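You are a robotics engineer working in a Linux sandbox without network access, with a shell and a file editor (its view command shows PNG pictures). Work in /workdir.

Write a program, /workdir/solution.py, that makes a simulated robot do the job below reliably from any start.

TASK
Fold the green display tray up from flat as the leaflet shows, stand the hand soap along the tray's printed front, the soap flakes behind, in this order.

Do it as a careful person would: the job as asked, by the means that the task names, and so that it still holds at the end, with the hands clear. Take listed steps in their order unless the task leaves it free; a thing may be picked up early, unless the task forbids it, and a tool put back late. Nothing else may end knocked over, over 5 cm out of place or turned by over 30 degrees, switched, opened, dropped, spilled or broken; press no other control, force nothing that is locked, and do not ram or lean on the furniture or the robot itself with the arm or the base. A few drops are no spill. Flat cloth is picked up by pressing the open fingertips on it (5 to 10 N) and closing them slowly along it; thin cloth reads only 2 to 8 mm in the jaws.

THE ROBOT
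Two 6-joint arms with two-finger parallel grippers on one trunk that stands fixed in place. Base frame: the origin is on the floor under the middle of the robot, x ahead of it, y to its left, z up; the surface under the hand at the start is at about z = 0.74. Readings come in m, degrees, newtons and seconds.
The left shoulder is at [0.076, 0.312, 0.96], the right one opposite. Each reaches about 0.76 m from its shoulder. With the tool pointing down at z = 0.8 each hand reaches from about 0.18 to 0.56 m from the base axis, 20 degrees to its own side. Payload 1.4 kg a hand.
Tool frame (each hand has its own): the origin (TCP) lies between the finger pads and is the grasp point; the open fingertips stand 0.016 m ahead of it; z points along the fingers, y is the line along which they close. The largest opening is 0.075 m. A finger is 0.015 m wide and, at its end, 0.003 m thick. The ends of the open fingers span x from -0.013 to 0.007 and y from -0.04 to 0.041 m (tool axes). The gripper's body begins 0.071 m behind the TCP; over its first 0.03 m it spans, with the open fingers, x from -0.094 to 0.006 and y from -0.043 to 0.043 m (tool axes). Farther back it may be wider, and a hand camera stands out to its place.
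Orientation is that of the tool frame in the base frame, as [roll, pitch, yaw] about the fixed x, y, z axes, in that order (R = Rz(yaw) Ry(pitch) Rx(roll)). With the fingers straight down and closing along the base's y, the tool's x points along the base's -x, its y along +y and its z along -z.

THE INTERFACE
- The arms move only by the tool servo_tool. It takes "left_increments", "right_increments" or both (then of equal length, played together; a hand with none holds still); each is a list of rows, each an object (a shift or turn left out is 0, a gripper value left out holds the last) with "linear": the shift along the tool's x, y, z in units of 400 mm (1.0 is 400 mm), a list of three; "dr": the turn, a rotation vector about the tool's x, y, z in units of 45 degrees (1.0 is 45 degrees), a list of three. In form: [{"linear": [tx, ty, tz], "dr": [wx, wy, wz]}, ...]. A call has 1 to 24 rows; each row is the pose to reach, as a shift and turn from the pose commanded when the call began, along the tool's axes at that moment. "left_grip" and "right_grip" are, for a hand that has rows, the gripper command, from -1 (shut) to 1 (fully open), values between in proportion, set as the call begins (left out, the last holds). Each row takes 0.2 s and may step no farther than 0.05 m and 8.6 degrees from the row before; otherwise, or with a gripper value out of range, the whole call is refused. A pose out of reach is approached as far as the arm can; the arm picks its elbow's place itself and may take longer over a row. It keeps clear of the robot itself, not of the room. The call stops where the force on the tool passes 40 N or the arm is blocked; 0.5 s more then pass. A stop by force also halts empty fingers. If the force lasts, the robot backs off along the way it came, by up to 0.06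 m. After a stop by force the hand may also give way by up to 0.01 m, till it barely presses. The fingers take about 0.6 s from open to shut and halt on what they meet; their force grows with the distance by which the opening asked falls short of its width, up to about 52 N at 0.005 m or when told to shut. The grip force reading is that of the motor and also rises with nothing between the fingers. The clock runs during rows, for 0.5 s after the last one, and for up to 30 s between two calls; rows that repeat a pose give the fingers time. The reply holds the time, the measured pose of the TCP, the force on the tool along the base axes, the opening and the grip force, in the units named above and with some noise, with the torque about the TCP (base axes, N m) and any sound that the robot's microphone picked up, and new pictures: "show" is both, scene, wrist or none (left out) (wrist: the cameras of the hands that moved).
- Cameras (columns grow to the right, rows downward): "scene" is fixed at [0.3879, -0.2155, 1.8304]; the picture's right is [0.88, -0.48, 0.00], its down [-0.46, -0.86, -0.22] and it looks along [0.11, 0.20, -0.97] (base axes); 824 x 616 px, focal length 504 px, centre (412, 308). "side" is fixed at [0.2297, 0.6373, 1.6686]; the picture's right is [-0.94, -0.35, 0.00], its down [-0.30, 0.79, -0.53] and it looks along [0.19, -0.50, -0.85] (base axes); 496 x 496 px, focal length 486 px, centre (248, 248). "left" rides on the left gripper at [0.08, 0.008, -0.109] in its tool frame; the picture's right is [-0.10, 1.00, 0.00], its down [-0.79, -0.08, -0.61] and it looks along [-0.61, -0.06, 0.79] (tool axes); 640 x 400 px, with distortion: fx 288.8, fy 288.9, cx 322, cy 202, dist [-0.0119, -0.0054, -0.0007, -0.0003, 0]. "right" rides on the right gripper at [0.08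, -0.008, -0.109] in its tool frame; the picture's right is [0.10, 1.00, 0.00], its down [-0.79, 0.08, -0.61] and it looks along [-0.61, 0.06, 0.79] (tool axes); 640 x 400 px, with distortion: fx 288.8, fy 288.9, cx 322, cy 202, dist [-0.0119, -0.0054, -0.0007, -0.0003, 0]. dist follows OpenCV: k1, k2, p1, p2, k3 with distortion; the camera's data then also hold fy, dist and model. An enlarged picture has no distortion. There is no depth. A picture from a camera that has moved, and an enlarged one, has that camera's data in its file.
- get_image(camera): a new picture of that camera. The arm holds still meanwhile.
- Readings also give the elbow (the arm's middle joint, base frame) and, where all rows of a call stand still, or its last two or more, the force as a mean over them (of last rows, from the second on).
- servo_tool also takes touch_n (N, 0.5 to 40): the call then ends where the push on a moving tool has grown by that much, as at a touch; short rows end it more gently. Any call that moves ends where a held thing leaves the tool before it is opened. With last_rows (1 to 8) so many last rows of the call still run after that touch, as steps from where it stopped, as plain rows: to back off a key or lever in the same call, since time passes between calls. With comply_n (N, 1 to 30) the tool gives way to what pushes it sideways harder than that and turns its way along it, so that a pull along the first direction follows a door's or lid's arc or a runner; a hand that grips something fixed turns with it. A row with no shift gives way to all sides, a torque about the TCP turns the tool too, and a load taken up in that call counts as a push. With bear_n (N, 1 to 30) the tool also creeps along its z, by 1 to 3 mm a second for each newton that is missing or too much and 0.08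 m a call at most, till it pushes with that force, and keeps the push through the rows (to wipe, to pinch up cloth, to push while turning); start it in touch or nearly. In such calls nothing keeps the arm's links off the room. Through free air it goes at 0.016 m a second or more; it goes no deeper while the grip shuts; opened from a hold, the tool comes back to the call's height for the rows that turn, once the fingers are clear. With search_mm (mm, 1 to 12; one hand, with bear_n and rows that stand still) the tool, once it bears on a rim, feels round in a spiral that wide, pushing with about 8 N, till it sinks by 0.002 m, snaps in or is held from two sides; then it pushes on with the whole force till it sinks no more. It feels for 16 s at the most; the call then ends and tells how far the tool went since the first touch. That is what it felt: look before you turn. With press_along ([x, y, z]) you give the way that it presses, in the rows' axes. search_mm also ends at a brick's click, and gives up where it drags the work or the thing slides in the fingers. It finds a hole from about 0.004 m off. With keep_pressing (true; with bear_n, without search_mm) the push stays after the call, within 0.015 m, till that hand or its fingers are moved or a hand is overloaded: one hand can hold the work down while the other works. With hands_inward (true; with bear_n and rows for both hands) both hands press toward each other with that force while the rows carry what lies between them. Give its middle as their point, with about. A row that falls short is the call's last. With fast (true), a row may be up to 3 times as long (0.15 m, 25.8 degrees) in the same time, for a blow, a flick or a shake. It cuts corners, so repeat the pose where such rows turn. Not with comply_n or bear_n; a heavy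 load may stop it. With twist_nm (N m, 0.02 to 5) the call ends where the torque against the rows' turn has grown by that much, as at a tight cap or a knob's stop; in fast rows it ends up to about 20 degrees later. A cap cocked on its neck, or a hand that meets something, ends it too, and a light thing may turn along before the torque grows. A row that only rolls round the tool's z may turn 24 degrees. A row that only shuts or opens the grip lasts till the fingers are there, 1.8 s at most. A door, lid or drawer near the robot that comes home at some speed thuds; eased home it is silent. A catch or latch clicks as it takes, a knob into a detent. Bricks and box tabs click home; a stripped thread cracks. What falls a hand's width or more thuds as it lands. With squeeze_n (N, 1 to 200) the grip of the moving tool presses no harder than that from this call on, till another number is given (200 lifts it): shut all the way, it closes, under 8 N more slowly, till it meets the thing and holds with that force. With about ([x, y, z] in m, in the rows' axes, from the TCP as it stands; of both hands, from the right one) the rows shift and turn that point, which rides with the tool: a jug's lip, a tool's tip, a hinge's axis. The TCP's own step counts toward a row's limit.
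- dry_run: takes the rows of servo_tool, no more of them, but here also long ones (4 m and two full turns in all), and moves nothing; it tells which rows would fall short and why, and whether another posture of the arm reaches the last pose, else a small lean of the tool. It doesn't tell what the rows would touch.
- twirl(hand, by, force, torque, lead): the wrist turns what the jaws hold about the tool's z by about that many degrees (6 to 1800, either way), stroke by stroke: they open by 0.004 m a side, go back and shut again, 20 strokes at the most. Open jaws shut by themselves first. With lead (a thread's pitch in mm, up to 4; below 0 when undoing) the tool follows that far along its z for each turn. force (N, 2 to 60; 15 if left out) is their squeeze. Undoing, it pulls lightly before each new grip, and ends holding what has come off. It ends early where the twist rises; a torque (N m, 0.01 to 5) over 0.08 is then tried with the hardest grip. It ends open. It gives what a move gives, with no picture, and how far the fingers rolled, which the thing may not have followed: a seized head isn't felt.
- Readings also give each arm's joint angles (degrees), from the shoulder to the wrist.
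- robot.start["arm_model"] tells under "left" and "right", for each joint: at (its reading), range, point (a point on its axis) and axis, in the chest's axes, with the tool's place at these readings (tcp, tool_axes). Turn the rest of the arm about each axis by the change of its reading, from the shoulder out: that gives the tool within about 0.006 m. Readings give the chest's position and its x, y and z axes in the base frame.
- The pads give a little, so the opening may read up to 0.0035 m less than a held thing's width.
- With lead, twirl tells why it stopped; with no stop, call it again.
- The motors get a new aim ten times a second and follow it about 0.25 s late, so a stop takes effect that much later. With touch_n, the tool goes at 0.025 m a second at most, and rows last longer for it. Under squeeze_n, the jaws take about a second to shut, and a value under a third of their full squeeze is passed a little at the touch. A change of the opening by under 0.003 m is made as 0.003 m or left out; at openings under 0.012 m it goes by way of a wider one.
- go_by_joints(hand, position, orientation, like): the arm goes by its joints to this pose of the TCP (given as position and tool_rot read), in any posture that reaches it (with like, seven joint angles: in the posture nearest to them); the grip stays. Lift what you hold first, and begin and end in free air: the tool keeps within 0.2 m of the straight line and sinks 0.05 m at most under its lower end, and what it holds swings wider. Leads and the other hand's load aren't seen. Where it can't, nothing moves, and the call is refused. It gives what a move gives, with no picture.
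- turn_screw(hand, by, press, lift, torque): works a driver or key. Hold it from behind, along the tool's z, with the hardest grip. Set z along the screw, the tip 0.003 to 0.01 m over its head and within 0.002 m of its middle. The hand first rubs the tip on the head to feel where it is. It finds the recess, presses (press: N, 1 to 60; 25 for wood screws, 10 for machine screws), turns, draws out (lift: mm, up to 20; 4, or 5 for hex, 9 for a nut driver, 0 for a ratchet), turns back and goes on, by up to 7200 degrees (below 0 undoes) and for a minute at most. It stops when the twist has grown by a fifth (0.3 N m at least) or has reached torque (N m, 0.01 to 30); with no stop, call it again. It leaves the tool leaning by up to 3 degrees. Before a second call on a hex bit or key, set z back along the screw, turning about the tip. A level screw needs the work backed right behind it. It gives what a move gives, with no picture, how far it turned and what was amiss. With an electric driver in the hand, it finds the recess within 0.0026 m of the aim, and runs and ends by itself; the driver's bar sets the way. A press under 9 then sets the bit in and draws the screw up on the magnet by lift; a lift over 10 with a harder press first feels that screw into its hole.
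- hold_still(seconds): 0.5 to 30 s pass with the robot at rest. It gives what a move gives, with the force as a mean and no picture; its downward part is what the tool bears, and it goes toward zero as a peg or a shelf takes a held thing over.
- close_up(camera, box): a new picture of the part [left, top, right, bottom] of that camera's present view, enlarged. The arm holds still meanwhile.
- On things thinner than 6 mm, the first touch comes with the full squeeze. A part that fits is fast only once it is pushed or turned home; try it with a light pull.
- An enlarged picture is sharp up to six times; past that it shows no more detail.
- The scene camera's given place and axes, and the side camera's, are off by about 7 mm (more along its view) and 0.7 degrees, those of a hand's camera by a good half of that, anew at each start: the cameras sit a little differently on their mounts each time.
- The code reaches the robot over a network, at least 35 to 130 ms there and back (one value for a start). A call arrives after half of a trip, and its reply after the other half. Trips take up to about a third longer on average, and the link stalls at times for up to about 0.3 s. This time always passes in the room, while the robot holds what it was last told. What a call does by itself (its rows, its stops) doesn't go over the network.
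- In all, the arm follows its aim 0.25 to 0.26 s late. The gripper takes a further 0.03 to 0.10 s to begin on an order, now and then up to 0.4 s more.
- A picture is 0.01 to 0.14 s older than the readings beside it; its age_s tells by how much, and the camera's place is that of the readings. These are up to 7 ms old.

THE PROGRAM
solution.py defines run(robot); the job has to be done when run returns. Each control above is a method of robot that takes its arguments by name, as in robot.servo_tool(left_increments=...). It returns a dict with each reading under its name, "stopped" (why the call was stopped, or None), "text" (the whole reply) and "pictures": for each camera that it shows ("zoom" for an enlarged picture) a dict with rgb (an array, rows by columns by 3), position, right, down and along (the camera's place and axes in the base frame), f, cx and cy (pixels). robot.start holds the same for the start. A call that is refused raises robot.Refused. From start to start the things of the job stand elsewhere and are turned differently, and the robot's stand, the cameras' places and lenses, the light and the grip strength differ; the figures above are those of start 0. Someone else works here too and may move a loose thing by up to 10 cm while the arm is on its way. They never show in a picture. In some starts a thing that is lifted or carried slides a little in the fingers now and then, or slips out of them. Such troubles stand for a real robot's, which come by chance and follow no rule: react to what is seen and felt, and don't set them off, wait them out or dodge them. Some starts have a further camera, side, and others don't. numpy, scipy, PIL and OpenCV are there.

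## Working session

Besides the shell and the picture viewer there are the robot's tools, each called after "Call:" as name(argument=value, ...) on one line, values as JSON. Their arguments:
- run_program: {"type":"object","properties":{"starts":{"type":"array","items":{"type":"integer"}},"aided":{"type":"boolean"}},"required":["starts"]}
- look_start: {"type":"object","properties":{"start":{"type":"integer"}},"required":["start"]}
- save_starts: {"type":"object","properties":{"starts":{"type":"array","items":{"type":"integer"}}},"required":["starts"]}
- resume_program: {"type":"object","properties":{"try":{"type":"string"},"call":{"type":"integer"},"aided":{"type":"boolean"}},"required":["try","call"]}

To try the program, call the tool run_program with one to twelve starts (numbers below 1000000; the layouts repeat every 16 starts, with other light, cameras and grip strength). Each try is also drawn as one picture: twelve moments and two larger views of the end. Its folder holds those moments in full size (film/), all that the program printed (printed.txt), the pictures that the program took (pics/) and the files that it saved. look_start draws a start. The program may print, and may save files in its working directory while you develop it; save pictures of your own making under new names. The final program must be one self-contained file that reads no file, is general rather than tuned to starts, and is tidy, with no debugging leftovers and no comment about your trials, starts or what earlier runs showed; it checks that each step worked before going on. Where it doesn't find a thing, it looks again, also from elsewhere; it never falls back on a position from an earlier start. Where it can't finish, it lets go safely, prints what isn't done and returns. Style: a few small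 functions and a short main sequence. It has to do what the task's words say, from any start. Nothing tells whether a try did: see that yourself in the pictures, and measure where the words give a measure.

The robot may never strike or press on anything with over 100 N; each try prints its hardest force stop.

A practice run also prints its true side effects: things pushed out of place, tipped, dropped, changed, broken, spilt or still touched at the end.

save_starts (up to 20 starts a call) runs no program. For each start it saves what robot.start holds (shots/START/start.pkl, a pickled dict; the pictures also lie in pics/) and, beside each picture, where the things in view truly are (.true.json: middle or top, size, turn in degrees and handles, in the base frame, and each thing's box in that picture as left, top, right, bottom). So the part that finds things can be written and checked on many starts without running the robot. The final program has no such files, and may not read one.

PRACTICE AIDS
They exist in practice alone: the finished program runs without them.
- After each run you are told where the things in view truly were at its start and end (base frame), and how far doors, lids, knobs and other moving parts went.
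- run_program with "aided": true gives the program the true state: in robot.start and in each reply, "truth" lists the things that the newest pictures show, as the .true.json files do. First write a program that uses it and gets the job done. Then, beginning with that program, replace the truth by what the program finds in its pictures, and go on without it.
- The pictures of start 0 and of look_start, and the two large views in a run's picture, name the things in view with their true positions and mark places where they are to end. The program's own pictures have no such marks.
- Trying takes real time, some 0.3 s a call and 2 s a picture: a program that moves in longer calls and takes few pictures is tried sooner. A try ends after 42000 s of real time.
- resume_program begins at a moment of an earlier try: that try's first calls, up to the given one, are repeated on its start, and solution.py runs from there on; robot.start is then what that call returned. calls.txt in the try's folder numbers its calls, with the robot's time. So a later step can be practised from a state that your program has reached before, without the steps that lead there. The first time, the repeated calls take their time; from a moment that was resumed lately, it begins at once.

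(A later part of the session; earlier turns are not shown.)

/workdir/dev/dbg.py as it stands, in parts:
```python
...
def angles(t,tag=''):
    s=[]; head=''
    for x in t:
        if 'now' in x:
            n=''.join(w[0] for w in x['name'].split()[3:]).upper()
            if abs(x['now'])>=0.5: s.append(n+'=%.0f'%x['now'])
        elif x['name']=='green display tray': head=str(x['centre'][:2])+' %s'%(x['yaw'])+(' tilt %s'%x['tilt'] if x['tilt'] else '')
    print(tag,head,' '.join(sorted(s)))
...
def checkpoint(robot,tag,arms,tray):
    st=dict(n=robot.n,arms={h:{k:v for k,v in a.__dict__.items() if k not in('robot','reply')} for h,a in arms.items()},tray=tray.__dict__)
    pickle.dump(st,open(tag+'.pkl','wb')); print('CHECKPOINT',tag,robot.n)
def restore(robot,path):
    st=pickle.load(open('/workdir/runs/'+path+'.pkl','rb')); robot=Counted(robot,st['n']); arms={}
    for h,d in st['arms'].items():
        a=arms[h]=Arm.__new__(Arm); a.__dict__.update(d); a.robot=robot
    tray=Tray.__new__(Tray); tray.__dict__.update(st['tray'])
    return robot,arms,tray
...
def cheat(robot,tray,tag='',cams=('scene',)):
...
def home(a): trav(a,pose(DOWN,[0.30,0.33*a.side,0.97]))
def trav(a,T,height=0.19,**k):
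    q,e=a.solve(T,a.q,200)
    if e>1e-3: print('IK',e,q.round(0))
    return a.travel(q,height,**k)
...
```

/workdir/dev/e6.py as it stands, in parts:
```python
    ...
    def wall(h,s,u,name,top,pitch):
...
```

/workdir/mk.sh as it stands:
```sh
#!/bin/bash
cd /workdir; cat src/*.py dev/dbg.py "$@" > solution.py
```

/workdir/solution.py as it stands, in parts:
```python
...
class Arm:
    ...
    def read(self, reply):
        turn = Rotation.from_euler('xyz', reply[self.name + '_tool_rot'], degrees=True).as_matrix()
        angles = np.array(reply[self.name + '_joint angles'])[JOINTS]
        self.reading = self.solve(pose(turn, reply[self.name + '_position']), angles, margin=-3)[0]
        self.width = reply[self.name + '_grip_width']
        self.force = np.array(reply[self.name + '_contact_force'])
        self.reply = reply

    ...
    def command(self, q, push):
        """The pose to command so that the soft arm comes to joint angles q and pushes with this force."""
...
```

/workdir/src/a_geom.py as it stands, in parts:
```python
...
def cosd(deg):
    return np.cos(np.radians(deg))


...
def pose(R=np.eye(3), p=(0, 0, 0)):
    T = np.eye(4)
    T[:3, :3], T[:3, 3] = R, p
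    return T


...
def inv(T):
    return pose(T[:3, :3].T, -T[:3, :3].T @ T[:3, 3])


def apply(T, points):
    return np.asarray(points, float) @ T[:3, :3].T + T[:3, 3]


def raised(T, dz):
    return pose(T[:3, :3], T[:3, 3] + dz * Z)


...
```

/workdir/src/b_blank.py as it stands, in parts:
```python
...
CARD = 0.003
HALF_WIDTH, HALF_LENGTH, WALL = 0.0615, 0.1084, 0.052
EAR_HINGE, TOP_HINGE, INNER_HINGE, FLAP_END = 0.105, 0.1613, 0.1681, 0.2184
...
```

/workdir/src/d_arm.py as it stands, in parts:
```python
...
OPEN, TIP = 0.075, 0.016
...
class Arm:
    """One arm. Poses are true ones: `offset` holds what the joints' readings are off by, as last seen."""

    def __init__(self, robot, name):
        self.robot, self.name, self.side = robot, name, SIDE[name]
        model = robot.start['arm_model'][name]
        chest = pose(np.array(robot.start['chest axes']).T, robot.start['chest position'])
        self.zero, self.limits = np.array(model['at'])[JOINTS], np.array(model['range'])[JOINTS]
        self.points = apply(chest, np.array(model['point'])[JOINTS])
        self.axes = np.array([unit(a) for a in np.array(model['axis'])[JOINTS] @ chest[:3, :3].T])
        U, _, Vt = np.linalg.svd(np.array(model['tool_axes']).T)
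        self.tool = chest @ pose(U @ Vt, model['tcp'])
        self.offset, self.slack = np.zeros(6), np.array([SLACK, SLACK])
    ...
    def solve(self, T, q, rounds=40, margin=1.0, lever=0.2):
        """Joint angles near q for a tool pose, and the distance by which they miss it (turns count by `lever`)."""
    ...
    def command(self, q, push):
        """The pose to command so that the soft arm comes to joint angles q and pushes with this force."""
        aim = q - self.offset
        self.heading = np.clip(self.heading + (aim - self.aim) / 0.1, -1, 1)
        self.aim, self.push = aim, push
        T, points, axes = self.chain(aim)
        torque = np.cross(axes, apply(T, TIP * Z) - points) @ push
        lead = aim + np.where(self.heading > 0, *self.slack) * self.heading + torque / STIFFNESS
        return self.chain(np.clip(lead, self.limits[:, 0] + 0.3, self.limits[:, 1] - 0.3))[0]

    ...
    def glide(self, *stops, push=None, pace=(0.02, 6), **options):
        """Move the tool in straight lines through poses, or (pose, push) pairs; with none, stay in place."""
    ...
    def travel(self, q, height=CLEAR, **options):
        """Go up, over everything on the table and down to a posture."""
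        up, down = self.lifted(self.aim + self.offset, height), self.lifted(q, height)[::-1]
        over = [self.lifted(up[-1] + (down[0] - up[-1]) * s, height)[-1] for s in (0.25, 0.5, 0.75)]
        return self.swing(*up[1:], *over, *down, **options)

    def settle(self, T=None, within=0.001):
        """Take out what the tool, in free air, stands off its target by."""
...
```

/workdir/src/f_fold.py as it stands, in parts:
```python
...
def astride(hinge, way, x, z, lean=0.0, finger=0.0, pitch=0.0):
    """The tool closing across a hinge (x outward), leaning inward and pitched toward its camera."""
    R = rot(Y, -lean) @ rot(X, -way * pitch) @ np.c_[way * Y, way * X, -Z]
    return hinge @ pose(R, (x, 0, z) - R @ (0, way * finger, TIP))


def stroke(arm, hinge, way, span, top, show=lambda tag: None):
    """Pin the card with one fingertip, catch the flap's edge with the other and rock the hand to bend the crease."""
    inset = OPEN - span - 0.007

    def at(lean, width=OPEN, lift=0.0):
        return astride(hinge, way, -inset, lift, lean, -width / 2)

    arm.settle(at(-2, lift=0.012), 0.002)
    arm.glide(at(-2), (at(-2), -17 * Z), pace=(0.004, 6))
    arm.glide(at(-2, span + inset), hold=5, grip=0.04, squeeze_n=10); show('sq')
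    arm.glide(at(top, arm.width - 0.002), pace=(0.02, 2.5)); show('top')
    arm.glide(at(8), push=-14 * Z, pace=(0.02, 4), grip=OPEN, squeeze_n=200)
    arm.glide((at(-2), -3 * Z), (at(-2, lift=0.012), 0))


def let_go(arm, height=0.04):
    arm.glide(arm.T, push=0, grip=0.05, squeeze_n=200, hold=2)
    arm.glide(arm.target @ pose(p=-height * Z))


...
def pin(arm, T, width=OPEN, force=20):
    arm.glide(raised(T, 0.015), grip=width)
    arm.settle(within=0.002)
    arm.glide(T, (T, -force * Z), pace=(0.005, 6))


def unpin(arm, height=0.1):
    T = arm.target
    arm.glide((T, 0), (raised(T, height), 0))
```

Call:
resume_program(try="039_start9", call=143, aided=true)

```text
start 9: the program ran to its end; ended at 343 s after 58 calls; force stops 0; side effects: none; picture: runs/040_start9/film.png
truly, at the start (base frame, m): green display tray middle [0.363, 0.035, 0.741], turned -83.0 degrees; hand soap box middle [0.301, 0.449, 0.78], turned 45.0 degrees; hand soap box middle [0.436, 0.372, 0.78], turned 161.0 degrees; hand soap box middle [0.543, 0.295, 0.78], turned -22.0 degrees; soap flakes box middle [0.421, -0.271, 0.802], turned 110.0 degrees; soap flakes box middle [0.526, -0.168, 0.802], turned -174.0 degrees; green display tray right inner wall middle [0.386, -0.158, 0.741], turned to 0.0 degrees (shut 90.0, open 0.0); green display tray left inner wall middle [0.341, 0.227, 0.741], turned to 0.0 degrees (shut 90.0, open 0.0); green display tray right wall top middle [0.383, -0.129, 0.741], turned to 0.0 degrees (shut 90.0, open 0.0); green display tray right front ear middle [0.293, -0.107, 0.741], turned to 0.0 degrees (shut 90.0, open 0.0); green display tray left wall top middle [0.344, 0.198, 0.741], turned to 0.0 degrees (shut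 90.0, open 0.0); green display tray right outer wall middle [0.379, -0.1, 0.741], turned to 0.0 degrees (shut 90.0, open 0.0); green display tray left outer wall middle [0.348, 0.169, 0.741], turned to 0.0 degrees (shut 90.0, open 0.0)
truly, at the end (base frame, m): green display tray middle [0.372, -0.002, 0.742], turned -93.0 degrees; hand soap box middle [0.273, 0.579, 0.78], turned 20.0 degrees; hand soap box middle [0.398, 0.562, 0.78], turned -159.0 degrees; hand soap box middle [0.543, 0.295, 0.78], turned -22.0 degrees; soap flakes box middle [0.301, -0.54, 0.802], turned -31.0 degrees; soap flakes box middle [0.434, -0.467, 0.802], turned 149.0 degrees; green display tray right inner wall middle [0.363, -0.196, 0.742], turned to -0.0 degrees (shut 90.0, open 0.0); green display tray left inner wall middle [0.38, 0.192, 0.742], turned to 0.0 degrees (shut 90.0, open 0.0); green display tray right front ear middle [0.296, -0.131, 0.765], turned to -1.1 degrees (shut 90.0, open 0.0); green display tray left front ear middle [0.307, 0.133, 0.765], turned to -1.2 degrees (shut 90.0, open 0.0); green display tray right wall top middle [0.365, -0.167, 0.742], turned to -0.0 degrees (shut 90.0, open 0.0); green display tray left wall top middle [0.379, 0.163, 0.742], turned to 0.0 degrees (shut 90.0, open 0.0); green display tray right outer wall middle [0.366, -0.137, 0.742], turned to 0.0 degrees (shut 90.0, open 0.0); green display tray right back ear middle [0.435, -0.137, 0.766], turned to -1.2 degrees (shut 90.0, open 0.0); green display tray left outer wall middle [0.378, 0.133, 0.742], turned to -0.0 degrees (shut 90.0, open 0.0); green display tray left back ear middle [0.447, 0.127, 0.766], turned to -1.2 degrees (shut 90.0, open 0.0)
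truly, parts that move: green display tray right inner wall turns from 90 (shut) to 0 (open) degrees: 0 at the start, 0 to 0 on the way, -0 at the end; green display tray left inner wall turns from 90 (shut) to 0 (open) degrees: 0 at the start, 0 to 0 on the way, 0 at the end; green display tray right wall top turns from 90 (shut) to 0 (open) degrees: 0 at the start, 0 to 0 on the way, -0 at the end; green display tray right front ear turns from 90 (shut) to 0 (open) degrees: 0 at the start, -3.4 to 0 on the way, -1.1 at the end; green display tray left wall top turns from 90 (shut) to 0 (open) degrees: 0 at the start, 0 to 0 on the way, 0 at the end; green display tray right outer wall turns from 90 (shut) to 0 (open) degrees: 0 at the start, 0 to 0.5 on the way, 0 at the end; green display tray left outer wall turns from 90 (shut) to 0 (open) degrees: 0 at the start, 0 to 0.1 on the way, -0 at the end; green display tray back wall turns from 90 (shut) to 0 (open) degrees: 0 at the start, 0 to 139.3 on the way, 73.6 at the end
grip 0.0518 [0.9 0.  3.1]
carried 0.0518 [-0.3 -0.1  1.1] -0.0037334576188069457
grip 0.0518 [-2.9 -0.4  2.3]
carried 0.0518 [-1.1  0.8  0.9] -0.006356273951232172
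grip 0.0554 [-1.5 -1.   2.7]
carried 0.0554 [-1.9  1.9 -0.5] -0.0051274644085764765
grip 0.055 [-1.7  0.3  3.6]
carried 0.055 [-0.4  0.  -0.1] -0.009206245757510723
 [0.372, -0.002] -93.0 LBE=-1 LFE=-1 RBE=-1 RFE=-1
CHECKPOINT clear 200
[('soap', array([ 0.273,  0.579, 20.   ])), ('soap', array([   0.398,    0.562, -159.   ])), ('soap', array([  0.543,   0.295, -22.   ])), ('flakes', array([  0.301,  -0.54 , -31.   ])), ('flakes', array([  0.434,  -0.467, 149.   ]))]
```

```bash
cd /workdir; cat >> src/f_fold.py <<'E'


def hold_floor(arm, tray, end, back):
    """Pin the floor with shut fingers, `back` from its middle and leaning away from the end that is worked on."""
    T = astride(tray.T @ pose(np.c_[end * Y, -end * X, Z]), -end, -back, CARD, -25) @ pose(p=0.02 * X)
    arm.travel(arm.solve(raised(T, 0.06), arm.q, 80)[0], grip=0)
    pin(arm, T, 0, 18)


def fold_ear(arm, tray, side, end, show=lambda tag: None):
    """Sweep an ear inward with one finger and pinch it flat against its wall."""
    hinge = tray.T @ pose(np.c_[side * X, side * Y, Z], side * HALF_WIDTH * X)
    out = WALL * cosd(tray.angles['wall', side])

    def at(x, y, z=0.028, width=0.045):
        return astride(hinge @ pose(p=side * end * y * Y), side * end, out + x, z, 0, -width / 2)

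    arm.travel(arm.solve(at(0.022, 0.16, 0.075), arm.q, 80)[0], 0.1, grip=0.045)
    arm.settle(within=0.003)
    arm.glide(at(0.022, 0.16), at(-0.01, 0.158), at(-0.022, 0.14), at(-0.024, 0.115), pace=(0.01, 6)); show('half')
    arm.glide(at(-0.024, 0.085), pace=(0.01, 6)); show('in')
    arm.glide(at(-0.01, 0.085, width=0), hold=5, grip=0, squeeze_n=25); show('pinched')
    arm.glide(at(-0.024, 0.085), grip=0.045, squeeze_n=200)
    arm.glide(at(-0.024, 0.125, 0.035), at(-0.024, 0.135, 0.085)); show('free')


def fold_end(arm, tray, end, show=lambda tag: None):
    """Curl an end flap up and over with one finger, then pinch it so that its tabs go into their slots."""
    hinge = tray.T @ pose(np.c_[end * Y, -end * X, Z], (-0.012, end * HALF_LENGTH, CARD / 2))

    def at(x, z, lean, width, push=(0, 0)):
        return astride(hinge, -end, x / 1000, z / 1000, lean, -width / 2000), hinge[:3, :3] @ (push[0], 0, push[1])

    arm.travel(arm.solve(at(125, 25, -45, 0)[0], arm.q, 80)[0], 0.05, grip=0)
    arm.settle(within=0.002)
    arm.glide(at(125, 1, -45, 0), at(92, 1, -45, 0), pace=(0.01, 6)); show('under')
    arm.glide(at(75, 35, -45, 0), at(50, 65, -40, 0, (-2, 0)), at(15, 80, -35, 0, (-3, 0)), pace=(0.01, 6)); show('up')
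    arm.glide(at(0, 76, -30, 45, (-4, -2)), grip=0.045)
    arm.glide(at(-22, 62, -20, 45, (-4, -5)), pace=(0.008, 6)); show('over')
    arm.glide(at(-30, 44, -10, 45, (-2, -6)), pace=(0.008, 6)); show('down')
    arm.glide(at(-25, 27, 0, 34, (0, -5)), grip=0.034, pace=(0.008, 6)); show('lower')
    arm.glide(at(-18, 16, 0, 22, (0, -3)), grip=0.022, pace=(0.008, 6)); show('low')
    arm.glide(at(-8.5, 16, 0, 10), grip=0, squeeze_n=45, hold=7); show('pinched')
    arm.glide(hold=2, grip=0.03, squeeze_n=200); show('open')
    arm.glide(raised(arm.target, 0.07)); show('free')
E
cat >> dev/dbg.py <<'E'
def shower2(robot,a,tray,cams=('scene',)):
    def show(tag):
        T=inv(tray.T)@a.T; p=[apply(T,[0,s*a.width/2,0.016])*1000 for s in (1,-1)]
        snd=[l for l in a.reply['text'].split('\n') if 'sound' in l.lower() or 'click' in l.lower() or 'hear' in l.lower()]
        cheat(robot,tray,'  %s %s %s w %.1f F%s %s'%(tag,p[0].round(0),p[1].round(0),a.width*1000,a.force.round(0),snd or ''),cams)
    return show
E
cat > dev/x10.py <<'E'
def run(robot):
    robot,arms,tray=restore(robot,'040_start9/clear')
    L,R=arms['left'],arms['right']
    for a,b,e in ((L,R,1),(R,L,-1)):
        hold_floor(b,tray,e,0.045)
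        for s in (-1,1): fold_ear(a,tray,s,e,shower2(robot,a,tray,('scene','side',a.name)))
        home(a); unpin(b,0.07); home(b)
    cheat(robot,tray,'',('scene','side')); checkpoint(robot,'ears',arms,tray)
E
./mk.sh dev/x10.py
```

```text
(no output)
```

Call:
resume_program(try="040_start9", call=200, aided=true)

```text
start 9: the program crashed; ended at 353 s after 2 calls; force stops 0; side effects: none; picture: runs/041_start9/film.png
truly, at the start (base frame, m): green display tray middle [0.363, 0.035, 0.741], turned -83.0 degrees; hand soap box middle [0.301, 0.449, 0.78], turned 45.0 degrees; hand soap box middle [0.436, 0.372, 0.78], turned 161.0 degrees; hand soap box middle [0.543, 0.295, 0.78], turned -22.0 degrees; soap flakes box middle [0.421, -0.271, 0.802], turned 110.0 degrees; soap flakes box middle [0.526, -0.168, 0.802], turned -174.0 degrees; green display tray right inner wall middle [0.386, -0.158, 0.741], turned to 0.0 degrees (shut 90.0, open 0.0); green display tray left inner wall middle [0.341, 0.227, 0.741], turned to 0.0 degrees (shut 90.0, open 0.0); green display tray right wall top middle [0.383, -0.129, 0.741], turned to 0.0 degrees (shut 90.0, open 0.0); green display tray right front ear middle [0.293, -0.107, 0.741], turned to 0.0 degrees (shut 90.0, open 0.0); green display tray left wall top middle [0.344, 0.198, 0.741], turned to 0.0 degrees (shut 90.0, open 0.0); green display tray right outer wall middle [0.379, -0.1, 0.741], turned to 0.0 degrees (shut 90.0, open 0.0); green display tray left outer wall middle [0.348, 0.169, 0.741], turned to 0.0 degrees (shut 90.0, open 0.0)
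truly, at the end (base frame, m): green display tray middle [0.372, -0.002, 0.742], turned -93.0 degrees; hand soap box middle [0.273, 0.579, 0.78], turned 20.0 degrees; hand soap box middle [0.398, 0.562, 0.78], turned -159.0 degrees; hand soap box middle [0.543, 0.295, 0.78], turned -22.0 degrees; soap flakes box middle [0.301, -0.54, 0.802], turned -31.0 degrees; soap flakes box middle [0.434, -0.467, 0.802], turned 149.0 degrees; green display tray back wall middle [0.441, -0.005, 0.767], turned to 73.6 degrees (shut 90.0, open 0.0); green display tray front wall middle [0.302, 0.001, 0.767], turned to 71.3 degrees (shut 90.0, open 0.0); green display tray right back ear middle [0.435, -0.137, 0.766], turned to -1.2 degrees (shut 90.0, open 0.0); green display tray right outer wall middle [0.366, -0.137, 0.742], turned to 0.0 degrees (shut 90.0, open 0.0); green display tray right front ear middle [0.296, -0.131, 0.765], turned to -1.1 degrees (shut 90.0, open 0.0); green display tray right wall top middle [0.365, -0.167, 0.742], turned to -0.0 degrees (shut 90.0, open 0.0); green display tray right inner wall middle [0.363, -0.196, 0.742], turned to -0.0 degrees (shut 90.0, open 0.0); green display tray left back ear middle [0.447, 0.127, 0.766], turned to -1.2 degrees (shut 90.0, open 0.0); green display tray left outer wall middle [0.378, 0.133, 0.742], turned to -0.0 degrees (shut 90.0, open 0.0); green display tray left front ear middle [0.307, 0.133, 0.765], turned to -1.2 degrees (shut 90.0, open 0.0)
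truly, parts that move: green display tray right inner wall turns from 90 (shut) to 0 (open) degrees: 0 at the start, 0 to 0 on the way, -0 at the end; green display tray left inner wall turns from 90 (shut) to 0 (open) degrees: 0 at the start, 0 to 0 on the way, 0 at the end; green display tray right wall top turns from 90 (shut) to 0 (open) degrees: 0 at the start, 0 to 0 on the way, -0 at the end; green display tray right front ear turns from 90 (shut) to 0 (open) degrees: 0 at the start, -1.1 to 0 on the way, -1.1 at the end; green display tray left wall top turns from 90 (shut) to 0 (open) degrees: 0 at the start, 0 to 0 on the way, 0 at the end; green display tray right outer wall turns from 90 (shut) to 0 (open) degrees: 0 at the start, 0 to 0.1 on the way, 0 at the end; green display tray left outer wall turns from 90 (shut) to 0 (open) degrees: 0 at the start, 0 to 0 on the way, -0 at the end; green display tray left front ear turns from 90 (shut) to 0 (open) degrees: -1.2 at the start, -1.2 to -1.2 on the way, -1.2 at the end
Traceback (most recent call last):
  File "solution.py", line 838, in run
    hold_floor(b,tray,e,0.045)
    ~~~~~~~~~~^^^^^^^^^^^^^^^^
  File "solution.py", line 665, in hold_floor
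    pin(arm, T, 0, 18)
    ~~~^^^^^^^^^^^^^^^
  File "solution.py", line 651, in pin
    arm.glide(raised(T, 0.015), grip=width)
    ~~~~~~~~~^^^^^^^^^^^^^^^^^^^^^^^^^^^^^^
  File "solution.py", line 477, in glide
    raise Trouble(f'the {self.name} arm cannot reach that far')
<run_path>.Trouble: the right arm cannot reach that far
```

```bash
cd /workdir; sed -i 's/Z\]), -end, -back, CARD, -25)/Z]), end, -back, CARD, 25)/; s/return astride(hinge, -end, x \/ 1000/return astride(hinge, end, x \/ 1000/' src/f_fold.py
cat > dev/mock.py <<'E'
# runs solution.py's run() against a kinematic stand-in, to catch errors and unreachable poses
import sys,os
os.chdir('/tmp')
G={}; exec(open('/workdir/solution.py').read(),G); np=G['np']
def play(self,steps,hold=1,grip=None,**o):
    for q,p in steps: self.command(q,p)
    self.reading=self.aim
    if grip is not None: self.width=max(grip,0.002)
    return True
G['Arm'].play=play
G['cheat']=lambda robot,tray,tag='',cams=():print(tag) if '-v' in sys.argv else None
G['checkpoint']=lambda *a:None
old=G['restore']
def restore(robot,path):
    r=old(robot,path)
    for a in r[1].values(): a.reply={'text':'','stopped':None,a.name+'_gripper_force':0}
    return r
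G['restore']=restore
class R: start={}; Refused=Exception
G['run'](R()); print('mock ok')
E
./mk.sh dev/x10.py; python3 dev/mock.py
```

```text
mock ok
```

Call:
resume_program(try="040_start9", call=200, aided=true)

```text
start 9: the program ran to its end; ended at 456 s after 97 calls; force stops 0; side effects: none; picture: runs/042_start9/film.png
truly, at the start (base frame, m): green display tray middle [0.363, 0.035, 0.741], turned -83.0 degrees; hand soap box middle [0.301, 0.449, 0.78], turned 45.0 degrees; hand soap box middle [0.436, 0.372, 0.78], turned 161.0 degrees; hand soap box middle [0.543, 0.295, 0.78], turned -22.0 degrees; soap flakes box middle [0.421, -0.271, 0.802], turned 110.0 degrees; soap flakes box middle [0.526, -0.168, 0.802], turned -174.0 degrees; green display tray right inner wall middle [0.386, -0.158, 0.741], turned to 0.0 degrees (shut 90.0, open 0.0); green display tray left inner wall middle [0.341, 0.227, 0.741], turned to 0.0 degrees (shut 90.0, open 0.0); green display tray right wall top middle [0.383, -0.129, 0.741], turned to 0.0 degrees (shut 90.0, open 0.0); green display tray right front ear middle [0.293, -0.107, 0.741], turned to 0.0 degrees (shut 90.0, open 0.0); green display tray left wall top middle [0.344, 0.198, 0.741], turned to 0.0 degrees (shut 90.0, open 0.0); green display tray right outer wall middle [0.379, -0.1, 0.741], turned to 0.0 degrees (shut 90.0, open 0.0); green display tray left outer wall middle [0.348, 0.169, 0.741], turned to 0.0 degrees (shut 90.0, open 0.0)
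truly, at the end (base frame, m): green display tray middle [0.373, 0.001, 0.741], turned -93.0 degrees; hand soap box middle [0.273, 0.579, 0.78], turned 20.0 degrees; hand soap box middle [0.398, 0.562, 0.78], turned -159.0 degrees; hand soap box middle [0.543, 0.295, 0.78], turned -22.0 degrees; soap flakes box middle [0.301, -0.54, 0.802], turned -31.0 degrees; soap flakes box middle [0.434, -0.467, 0.802], turned 149.0 degrees; green display tray right inner wall middle [0.363, -0.193, 0.742], turned to -0.0 degrees (shut 90.0, open 0.0); green display tray left inner wall middle [0.382, 0.195, 0.742], turned to 0.0 degrees (shut 90.0, open 0.0); green display tray right front ear middle [0.298, -0.128, 0.766], turned to 0.5 degrees (shut 90.0, open 0.0); green display tray right wall top middle [0.365, -0.164, 0.742], turned to -0.0 degrees (shut 90.0, open 0.0); green display tray left wall top middle [0.38, 0.166, 0.742], turned to 0.0 degrees (shut 90.0, open 0.0); green display tray left front ear middle [0.335, 0.109, 0.774], turned to 87.2 degrees (shut 90.0, open 0.0); green display tray right outer wall middle [0.366, -0.134, 0.742], turned to 0.2 degrees (shut 90.0, open 0.0); green display tray left outer wall middle [0.379, 0.136, 0.742], turned to 0.1 degrees (shut 90.0, open 0.0); green display tray right back ear middle [0.411, -0.116, 0.773], turned to 67.9 degrees (shut 90.0, open 0.0); green display tray left back ear middle [0.42, 0.104, 0.773], turned to 88.8 degrees (shut 90.0, open 0.0)
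truly, parts that move: green display tray right inner wall turns from 90 (shut) to 0 (open) degrees: 0 at the start, 0 to 0 on the way, -0 at the end; green display tray left inner wall turns from 90 (shut) to 0 (open) degrees: 0 at the start, 0 to 0 on the way, 0 at the end; green display tray right wall top turns from 90 (shut) to 0 (open) degrees: 0 at the start, 0 to 0 on the way, -0 at the end; green display tray right front ear turns from 90 (shut) to 0 (open) degrees: 0 at the start, -1.1 to 13.1 on the way, 0.5 at the end; green display tray left wall top turns from 90 (shut) to 0 (open) degrees: 0 at the start, 0 to 0 on the way, 0 at the end; green display tray right outer wall turns from 90 (shut) to 0 (open) degrees: 0 at the start, 0 to 0.2 on the way, 0.2 at the end; green display tray left outer wall turns from 90 (shut) to 0 (open) degrees: 0 at the start, 0 to 0.1 on the way, 0.1 at the end; green display tray left front ear turns from 90 (shut) to 0 (open) degrees: -1.2 at the start, -1.2 to 172 on the way, 87.2 at the end
  half [-65. 157.  36.] [-110.  155.   37.] w 44.8 F[-3. 12.  4.]  [0.372, -0.002] -93.0 BW=74 FW=82 LFE=16 RBE=-1 RFE=-1
  in [-39. 109.  46.] [-84. 108.  43.] w 45.1 F[1. 4. 4.]  [0.372, -0.002] -92.0 BW=74 FW=78 LFE=129 RBE=-1 RFE=-1
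  pinched [-58.  87.  34.] [-65.  87.  34.] w 7.4 F[-3.  1.  5.]  [0.372, -0.002] -93.0 BW=74 FW=85 LFE=172 RBE=-1 RFE=-1
  free [-50. 138.  87.] [-95. 138.  86.] w 44.8 F[-0. -1. -3.]  [0.372, -0.002] -93.0 BW=74 FW=67 LFE=87 RBE=-1 RFE=-1
  half [ 95. 127.  35.] [ 51. 127.  36.] w 44.8 F[-7.  6.  2.]  [0.372, -0.002] -93.0 BW=77 FW=67 LBE=90 RBE=-1 RFE=-1
  in [96. 90. 32.] [51. 90. 32.] w 44.8 F[-9.  7.  2.]  [0.372, -0.002] -93.0 BW=71 FW=67 LBE=146 LFE=87 RBE=-1 RFE=-1
  pinched [72. 88. 24.] [61. 88. 24.] w 10.2 F[ 4. -2.  0.]  [0.372, -0.002] -92.0 BW=78 FW=67 LBE=172 LFE=87 RBE=-1 RFE=-1
  free [ 98. 132.  83.] [ 53. 133.  84.] w 45.1 F[ 1. -1. -2.]  [0.372, -0.002] -92.0 BW=67 FW=67 LBE=89 RBE=-1 RFE=-1
  half [-116. -155.   36.] [ -71. -156.   34.] w 45.1 F[ -5. -11.   5.]  [0.372, -0.002] -92.0 BW=67 FW=79 LBE=89 LFE=87 RFE=13
  in [-125. -151.   39.] [ -80. -154.   36.] w 45.1 F[ -4. -15.   4.]  [0.372, -0.002] -93.0 BW=67 FW=69 LBE=89 LFE=87 RFE=10
  pinched [ -87. -124.   33.] [ -87. -124.   33.] w 0.0 F[-4. -7.  4.]  [0.372, -0.001] -93.0 BW=67 FW=70 LBE=89 LFE=87 RFE=1
  free [ -99. -137.   88.] [ -54. -136.   88.] w 44.8 F[ 0.  0. -3.]  [0.373, 0.0] -92.0 BW=67 FW=73 LBE=89 LFE=87 RFE=0
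  half [  47. -151.   39.] [  92. -151.   37.] w 45.1 F[-8. -9.  5.]  [0.373, 0.0] -92.0 BW=79 FW=73 LBE=89 LFE=87 RBE=30
  in [  25. -116.   44.] [  70. -117.   39.] w 45.4 F[-9. -8.  7.]  [0.373, 0.0] -92.0 BW=79 FW=73 LBE=89 LFE=87 RBE=83 RFE=0
  pinched [  50. -115.   42.] [  65. -116.   41.] w 15.4 F[ 6. -0.  2.]  [0.373, 0.001] -93.0 BW=83 FW=73 LBE=89 LFE=87 RBE=91 RFE=0
  free [  60. -134.   88.] [ 105. -134.   88.] w 45.1 F[-0.  0. -3.]  [0.373, 0.001] -93.0 BW=84 FW=73 LBE=89 LFE=87 RBE=68
 [0.373, 0.001] -93.0 FW=73 LBE=89 LFE=87 RBE=68 RFE=0
CHECKPOINT ears 297
```

```bash
cd /workdir; python3 - <<'E'
s=open('src/f_fold.py').read()
old=s[s.index("    def at(x, y, z=0.028"):s.index("def fold_end(")]
new='''    def at(x, y, z=0.026, lean=0, width=0.045):
        return astride(hinge @ pose(p=side * end * y * Y), side * end, out + x, z, lean, -width / 2, 38)

    arm.travel(arm.solve(at(0.022, 0.15, 0.07), arm.q, 80)[0], 0.1, grip=0.045)
    arm.settle(within=0.003)
    arm.glide(at(0.022, 0.15), at(-0.012, 0.15), pace=(0.01, 6)); show('first')
    arm.glide(at(-0.027, 0.132), at(-0.03, 0.105), pace=(0.01, 6)); show('half')
    arm.glide(at(-0.024, 0.072), pace=(0.01, 6)); show('in')
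    arm.glide(at(-0.01, 0.072, width=0), hold=5, grip=0, squeeze_n=25); show('pinched')
    arm.glide(at(-0.026, 0.072), grip=0.045, squeeze_n=200)
    arm.glide(at(-0.026, 0.12, 0.03), at(-0.026, 0.13, 0.08)); show('free')


'''
s=s.replace(old,new)
open('src/f_fold.py','w').write(s)
E
./mk.sh dev/x10.py; python3 dev/mock.py
```

```text
mock ok
```

Call:
resume_program(try="040_start9", call=200, aided=true)

```text
start 9: the program ran to its end; ended at 458 s after 111 calls; force stops 0; side effects: none; picture: runs/043_start9/film.png
truly, at the start (base frame, m): green display tray middle [0.363, 0.035, 0.741], turned -83.0 degrees; hand soap box middle [0.301, 0.449, 0.78], turned 45.0 degrees; hand soap box middle [0.436, 0.372, 0.78], turned 161.0 degrees; hand soap box middle [0.543, 0.295, 0.78], turned -22.0 degrees; soap flakes box middle [0.421, -0.271, 0.802], turned 110.0 degrees; soap flakes box middle [0.526, -0.168, 0.802], turned -174.0 degrees; green display tray right inner wall middle [0.386, -0.158, 0.741], turned to 0.0 degrees (shut 90.0, open 0.0); green display tray left inner wall middle [0.341, 0.227, 0.741], turned to 0.0 degrees (shut 90.0, open 0.0); green display tray right wall top middle [0.383, -0.129, 0.741], turned to 0.0 degrees (shut 90.0, open 0.0); green display tray right front ear middle [0.293, -0.107, 0.741], turned to 0.0 degrees (shut 90.0, open 0.0); green display tray left wall top middle [0.344, 0.198, 0.741], turned to 0.0 degrees (shut 90.0, open 0.0); green display tray right outer wall middle [0.379, -0.1, 0.741], turned to 0.0 degrees (shut 90.0, open 0.0); green display tray left outer wall middle [0.348, 0.169, 0.741], turned to 0.0 degrees (shut 90.0, open 0.0)
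truly, at the end (base frame, m): green display tray middle [0.372, -0.002, 0.741], turned -92.0 degrees; hand soap box middle [0.273, 0.579, 0.78], turned 20.0 degrees; hand soap box middle [0.398, 0.562, 0.78], turned -159.0 degrees; hand soap box middle [0.529, 0.294, 0.78], turned -24.0 degrees; soap flakes box middle [0.301, -0.54, 0.802], turned -31.0 degrees; soap flakes box middle [0.434, -0.467, 0.802], turned 149.0 degrees; green display tray right inner wall middle [0.364, -0.196, 0.742], turned to -0.0 degrees (shut 90.0, open 0.0); green display tray left inner wall middle [0.38, 0.192, 0.742], turned to 0.0 degrees (shut 90.0, open 0.0); green display tray right wall top middle [0.365, -0.167, 0.742], turned to -0.0 degrees (shut 90.0, open 0.0); green display tray left wall top middle [0.379, 0.163, 0.742], turned to 0.0 degrees (shut 90.0, open 0.0); green display tray right front ear middle [0.32, -0.105, 0.776], turned to 89.9 degrees (shut 90.0, open 0.0); green display tray left front ear middle [0.329, 0.104, 0.776], turned to 90.6 degrees (shut 90.0, open 0.0); green display tray right outer wall middle [0.367, -0.137, 0.742], turned to 0.1 degrees (shut 90.0, open 0.0); green display tray left outer wall middle [0.378, 0.133, 0.742], turned to 0.0 degrees (shut 90.0, open 0.0); green display tray right back ear middle [0.414, -0.109, 0.775], turned to 88.6 degrees (shut 90.0, open 0.0); green display tray left back ear middle [0.423, 0.101, 0.775], turned to 88.5 degrees (shut 90.0, open 0.0)
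truly, parts that move: green display tray right inner wall turns from 90 (shut) to 0 (open) degrees: 0 at the start, 0 to 0 on the way, -0 at the end; green display tray left inner wall turns from 90 (shut) to 0 (open) degrees: 0 at the start, 0 to 0 on the way, 0 at the end; green display tray right wall top turns from 90 (shut) to 0 (open) degrees: 0 at the start, 0 to 0 on the way, -0 at the end; green display tray right front ear turns from 90 (shut) to 0 (open) degrees: 0 at the start, -1.1 to 172 on the way, 89.9 at the end; green display tray left wall top turns from 90 (shut) to 0 (open) degrees: 0 at the start, 0 to 0 on the way, 0 at the end; green display tray right outer wall turns from 90 (shut) to 0 (open) degrees: 0 at the start, 0 to 0.1 on the way, 0.1 at the end; green display tray left outer wall turns from 90 (shut) to 0 (open) degrees: 0 at the start, 0 to 0 on the way, 0 at the end; green display tray left front ear turns from 90 (shut) to 0 (open) degrees: -1.2 at the start, -1.2 to 172 on the way, 90.6 at the end
  150.   27.] w 44.8 F[-6. -1.  3.]  [0.372, -0.002] -93.0 BW=74 FW=78 LFE=12 RBE=-1 RFE=-1
  half [-42. 107.  30.] [-87. 107.  29.] w 44.8 F[-2.  4.  3.]  [0.372, -0.002] -93.0 BW=74 FW=74 LFE=92 RBE=-1 RFE=-1
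  in [-49.  75.  27.] [-94.  75.  27.] w 44.8 F[-4.  3.  2.]  [0.372, -0.002] -93.0 BW=74 FW=68 LFE=145 RBE=-1 RFE=-1
  pinched [-58.  72.  30.] [-65.  72.  30.] w 7.0 F[-1.  2.  2.]  [0.372, -0.002] -93.0 BW=74 FW=89 LFE=172 RBE=-1 RFE=-1
  free [-50. 129.  82.] [-94. 129.  81.] w 44.8 F[-1. -1. -2.]  [0.372, -0.002] -93.0 BW=74 FW=68 LFE=91 RBE=-1 RFE=-1
  first [123. 152.  36.] [ 78. 152.  34.] w 44.8 F[ 7. -0.  2.]  [0.372, -0.002] -93.0 BW=74 FW=68 RBE=-1 RFE=-1
  half [ 92. 111.  26.] [ 47. 111.  26.] w 44.8 F[6. 1. 0.]  [0.372, -0.002] -93.0 BW=79 FW=68 LBE=88 LFE=91 RFE=-1
  in [95. 78. 23.] [50. 78. 24.] w 44.8 F[-6.  4.  3.]  [0.372, -0.002] -93.0 BW=68 FW=68 LBE=148 LFE=91 RBE=-1 RFE=-1
  pinched [72. 76. 21.] [61. 76. 21.] w 11.2 F[ 6. -1.  1.]  [0.372, -0.002] -93.0 BW=79 FW=68 LBE=172 LFE=91 RBE=-1 RFE=-1
  free [ 95. 131.  79.] [ 50. 131.  79.] w 44.8 F[-0. -1. -2.]  [0.372, -0.002] -93.0 BW=66 FW=68 LBE=88 RBE=-1 RFE=-1
  first [-120. -151.   27.] [ -75. -151.   26.] w 45.1 F[-6.  1.  3.]  [0.372, -0.002] -93.0 BW=66 FW=71 LBE=88 LFE=91 RFE=7
  half [ -93. -108.   25.] [ -48. -108.   26.] w 45.1 F[-4. -3.  2.]  [0.372, -0.002] -93.0 BW=66 FW=77 LBE=88 LFE=91 RFE=94
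  in [-100.  -76.   26.] [-54. -77.  26.] w 45.4 F[-3. -5.  2.]  [0.372, -0.002] -93.0 BW=66 FW=66 LBE=88 LFE=91 RFE=150
  pinched [-68. -70.  31.] [-59. -70.  31.] w 9.0 F[-2. -2.  2.]  [0.372, -0.002] -93.0 BW=66 FW=87 LBE=88 LFE=91 RFE=172
  free [ -99. -128.   86.] [ -53. -128.   87.] w 45.4 F[-2.  1. -3.]  [0.372, -0.002] -93.0 BW=66 FW=65 LBE=88 LFE=91 RFE=90
  first [  81. -151.   32.] [ 126. -151.   33.] w 45.1 F[ 7. -2. -2.]  [0.372, -0.002] -93.0 BW=68 FW=65 LBE=88 LFE=91 RBE=5
  half [  63. -112.   29.] [ 108. -113.   30.] w 45.1 F[-5. -3.  5.]  [0.372, -0.002] -93.0 BW=76 FW=65 LBE=88 LFE=91 RBE=80 RFE=90
  in [ 55. -79.  22.] [101. -80.  21.] w 45.4 F[-7. -2.  2.]  [0.372, -0.002] -93.0 BW=66 FW=65 LBE=88 LFE=91 RBE=151 RFE=90
  pinched [ 66. -77.  28.] [ 77. -77.  28.] w 10.9 F[ 6. -1.  0.]  [0.372, -0.002] -92.0 BW=76 FW=65 LBE=88 LFE=91 RBE=172 RFE=90
  free [  54. -130.   85.] [  98. -131.   85.] w 44.5 F[ 0.  1. -4.]  [0.372, -0.002] -92.0 BW=68 FW=65 LBE=88 LFE=91 RBE=89 RFE=90
 [0.372, -0.002] -92.0 FW=65 LBE=88 LFE=91 RBE=89 RFE=90
CHECKPOINT ears 311
```

```bash
cd /workdir; cat > dev/x11.py <<'E'
def run(robot):
    robot,arms,tray=restore(robot,'043_start9/ears')
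    L,R=arms['left'],arms['right']
    for a,b,e in ((R,L,-1),):
        hold_floor(b,tray,e,0.01)
        H=tray.T@pose(np.c_[e*Y,-e*X,Z],(-0.003,e*TOP_HINGE,CARD)); show=shower2(robot,a,tray,('scene','side',a.name))
        trav(a,astride(H,e,0.02,0.06),grip=OPEN)
        for top in (16,25): stroke(a,H,e,FLAP_END-TOP_HINGE,top,show); show('rest')
        checkpoint(robot,'stroked',arms,tray)
        fold_end(a,tray,e,show)
        home(a); unpin(b,0.07); home(b)
    cheat(robot,tray,'',('scene','side')); checkpoint(robot,'end',arms,tray)
E
sed -i 's/if abs(x\[.now.\])>=0.5:/if abs(x["now"])>=2:/' dev/dbg.py
./mk.sh dev/x11.py; python3 dev/mock.py
```

```text
mock ok
```

Call:
resume_program(try="043_start9", call=311, aided=true)

```text
start 9: the program ran to its end; ended at 530 s after 81 calls; force stops 0; side effects: none; picture: runs/044_start9/film.png
truly, at the start (base frame, m): green display tray middle [0.363, 0.035, 0.741], turned -83.0 degrees; hand soap box middle [0.301, 0.449, 0.78], turned 45.0 degrees; hand soap box middle [0.436, 0.372, 0.78], turned 161.0 degrees; hand soap box middle [0.543, 0.295, 0.78], turned -22.0 degrees; soap flakes box middle [0.421, -0.271, 0.802], turned 110.0 degrees; soap flakes box middle [0.526, -0.168, 0.802], turned -174.0 degrees; green display tray right inner wall middle [0.386, -0.158, 0.741], turned to 0.0 degrees (shut 90.0, open 0.0); green display tray left inner wall middle [0.341, 0.227, 0.741], turned to 0.0 degrees (shut 90.0, open 0.0); green display tray right wall top middle [0.383, -0.129, 0.741], turned to 0.0 degrees (shut 90.0, open 0.0); green display tray right front ear middle [0.293, -0.107, 0.741], turned to 0.0 degrees (shut 90.0, open 0.0); green display tray left wall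 top middle [0.344, 0.198, 0.741], turned to 0.0 degrees (shut 90.0, open 0.0); green display tray right outer wall middle [0.379, -0.1, 0.741], turned to 0.0 degrees (shut 90.0, open 0.0); green display tray left outer wall middle [0.348, 0.169, 0.741], turned to 0.0 degrees (shut 90.0, open 0.0)
truly, at the end (base frame, m): green display tray middle [0.372, -0.002, 0.741], turned -92.0 degrees; hand soap box middle [0.273, 0.579, 0.78], turned 20.0 degrees; hand soap box middle [0.398, 0.562, 0.78], turned -159.0 degrees; hand soap box middle [0.529, 0.294, 0.78], turned -24.0 degrees; soap flakes box middle [0.301, -0.54, 0.802], turned -31.0 degrees; soap flakes box middle [0.434, -0.467, 0.802], turned 149.0 degrees; green display tray right inner wall middle [0.364, -0.196, 0.742], turned to 0.1 degrees (shut 90.0, open 0.0); green display tray left inner wall middle [0.38, 0.192, 0.742], turned to 0.0 degrees (shut 90.0, open 0.0); green display tray right wall top middle [0.365, -0.167, 0.742], turned to 0.2 degrees (shut 90.0, open 0.0); green display tray left wall top middle [0.379, 0.162, 0.742], turned to 0.0 degrees (shut 90.0, open 0.0); green display tray right front ear middle [0.32, -0.106, 0.776], turned to 89.0 degrees (shut 90.0, open 0.0); green display tray left front ear middle [0.329, 0.104, 0.776], turned to 90.6 degrees (shut 90.0, open 0.0); green display tray right outer wall middle [0.367, -0.137, 0.742], turned to 0.0 degrees (shut 90.0, open 0.0); green display tray left outer wall middle [0.378, 0.133, 0.742], turned to 0.0 degrees (shut 90.0, open 0.0); green display tray right back ear middle [0.415, -0.11, 0.776], turned to 88.6 degrees (shut 90.0, open 0.0); green display tray left back ear middle [0.424, 0.101, 0.776], turned to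 88.5 degrees (shut 90.0, open 0.0)
truly, parts that move: green display tray right inner wall turns from 90 (shut) to 0 (open) degrees: 0 at the start, -0.4 to 11 on the way, 0.1 at the end; green display tray left inner wall turns from 90 (shut) to 0 (open) degrees: 0 at the start, 0 to 0 on the way, 0 at the end; green display tray right wall top turns from 90 (shut) to 0 (open) degrees: 0 at the start, 0 to 10.7 on the way, 0.2 at the end; green display tray right front ear turns from 90 (shut) to 0 (open) degrees: 0 at the start, -1.1 to 172 on the way, 89 at the end; green display tray left wall top turns from 90 (shut) to 0 (open) degrees: 0 at the start, 0 to 0 on the way, 0 at the end; green display tray right outer wall turns from 90 (shut) to 0 (open) degrees: 0 at the start, 0 to 0.1 on the way, 0 at the end; green display tray left outer wall turns from 90 (shut) to 0 (open) degrees: 0 at the start, 0 to 0 on the way, 0 at the end; green display tray left front ear turns from 90 (shut) to 0 (open) degrees: -1.2 at the start, -1.2 to 172 on the way, 90.6 at the end
  sq [  -6. -153.   -2.] [  -6. -219.   -4.] w 66.6 F[-2. -3. 18.]  [0.372, -0.002] -92.0 BW=68 FW=65 LBE=88 LFE=91 RBE=89 RFE=90
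  top [  -7. -153.   -1.] [  -6. -214.   16.] w 63.0 F[-4. -4. 18.]  [0.372, -0.002] -92.0 BW=68 FW=65 LBE=88 LFE=91 RBE=89 RFE=90 RIW=11 RWT=11
  rest [   0. -150.   18.] [  -0. -225.   16.] w 74.9 F[-0.  1. -2.]  [0.372, -0.002] -92.0 BW=68 FW=65 LBE=88 LFE=91 RBE=89 RFE=90
  sq [  -6. -152.   -2.] [  -5. -223.   -4.] w 71.0 F[-4. -2. 19.]  [0.372, -0.002] -92.0 BW=68 FW=65 LBE=88 LFE=91 RBE=89 RFE=90
  top [  -1. -148.   -1.] [  -2. -185.   13.] w 40.0 F[-4. -2. 16.]  [0.372, -0.002] -92.0 BW=66 FW=65 LBE=88 LFE=91 RBE=92 RFE=90
  rest [  -0. -149.   18.] [  -0. -224.   15.] w 74.9 F[ 1.  2. -2.]  [0.372, -0.002] -92.0 BW=66 FW=65 LBE=88 LFE=91 RBE=89 RFE=90
CHECKPOINT stroked 348
  under [ -12. -201.    4.] [ -12. -201.    4.] w 0.0 F[ 4. -3. -4.]  [0.372, -0.002] -92.0 BW=66 FW=65 LBE=88 LFE=91 RBE=89 RFE=90
  up [ -13. -114.   88.] [ -13. -114.   88.] w 0.0 F[ 0. -1. -4.]  [0.372, -0.002] -92.0 BW=66 FW=65 LBE=88 LFE=91 RBE=89 RFE=90
  over [-13. -78.  59.] [ -12. -120.   43.] w 45.1 F[-6. -4.  2.]  [0.372, -0.002] -92.0 BW=66 FW=65 LBE=88 LFE=91 RBE=89 RFE=90
  down [-14. -78.  36.] [ -14. -122.   28.] w 45.1 F[-6. -3.  1.]  [0.372, -0.002] -92.0 BW=66 FW=65 LBE=88 LFE=91 RBE=89 RFE=90
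  lower [-16. -89.  18.] [ -16. -123.   19.] w 34.2 F[-7. -3.  0.]  [0.372, -0.002] -92.0 BW=66 FW=65 LBE=88 LFE=91 RBE=89 RFE=90
  low [-12. -93.  12.] [ -12. -115.   13.] w 22.1 F[1. 0. 3.]  [0.372, -0.002] -92.0 BW=66 FW=65 LBE=88 LFE=91 RBE=89 RFE=90
  pinched [ -10. -104.   14.] [ -10. -106.   14.] w 1.9 F[7. 3. 0.]  [0.372, -0.002] -92.0 BW=66 FW=65 LBE=88 LFE=91 RBE=89 RFE=89
  open [-10. -90.  16.] [ -10. -120.   16.] w 30.1 F[ 6.  4. -3.]  [0.372, -0.002] -92.0 BW=66 FW=65 LBE=88 LFE=91 RBE=89 RFE=89
  free [-12. -92.  89.] [ -11. -122.   89.] w 30.1 F[-1.  1. -3.]  [0.372, -0.002] -92.0 BW=66 FW=65 LBE=88 LFE=91 RBE=89 RFE=89
 [0.372, -0.002] -92.0 BW=66 FW=65 LBE=88 LFE=91 RBE=89 RFE=89
CHECKPOINT end 392
```

```bash
cd /workdir; python3 - <<'E'
s=open('src/f_fold.py').read()
old=s[s.index("    arm.settle(at(-2, lift=0.012), 0.002)"):s.index("def let_go(")]
new='''    arm.settle(at(-2, lift=0.012), 0.002)
    arm.contact = np.array([0, -way * 0.018, TIP])
    arm.glide(at(-2), (at(-2), -17 * Z), pace=(0.004, 6))
    arm.glide(at(-2, span + inset - 0.003), hold=3, grip=span + inset - 0.003, squeeze_n=22); show('sq')
    arm.glide(at(0, arm.width), at(4, arm.width), at(top, arm.width - 0.003), pace=(0.02, 2), grip=0.04, squeeze_n=11); show('top')
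    arm.glide(at(8), push=-14 * Z, pace=(0.02, 4), grip=OPEN, squeeze_n=200)
    arm.glide((at(-2), -3 * Z), (at(-2, lift=0.012), 0))
    arm.contact = TIP * Z


'''
s=s.replace(old,new)
open('src/f_fold.py','w').write(s)
s=open('src/d_arm.py').read()
s=s.replace("apply(T, TIP * Z) - points) @ push","apply(T, self.contact) - points) @ push")
s=s.replace('''as last seen."""
''','''as last seen."""

    contact = TIP * Z   # where on the tool it pushes
''')
open('src/d_arm.py','w').write(s)
E
sed -i 's/for top in (16,25)/for top in (27,27,27)/' dev/x11.py
./mk.sh dev/x11.py; python3 dev/mock.py
```

```text
mock ok
```

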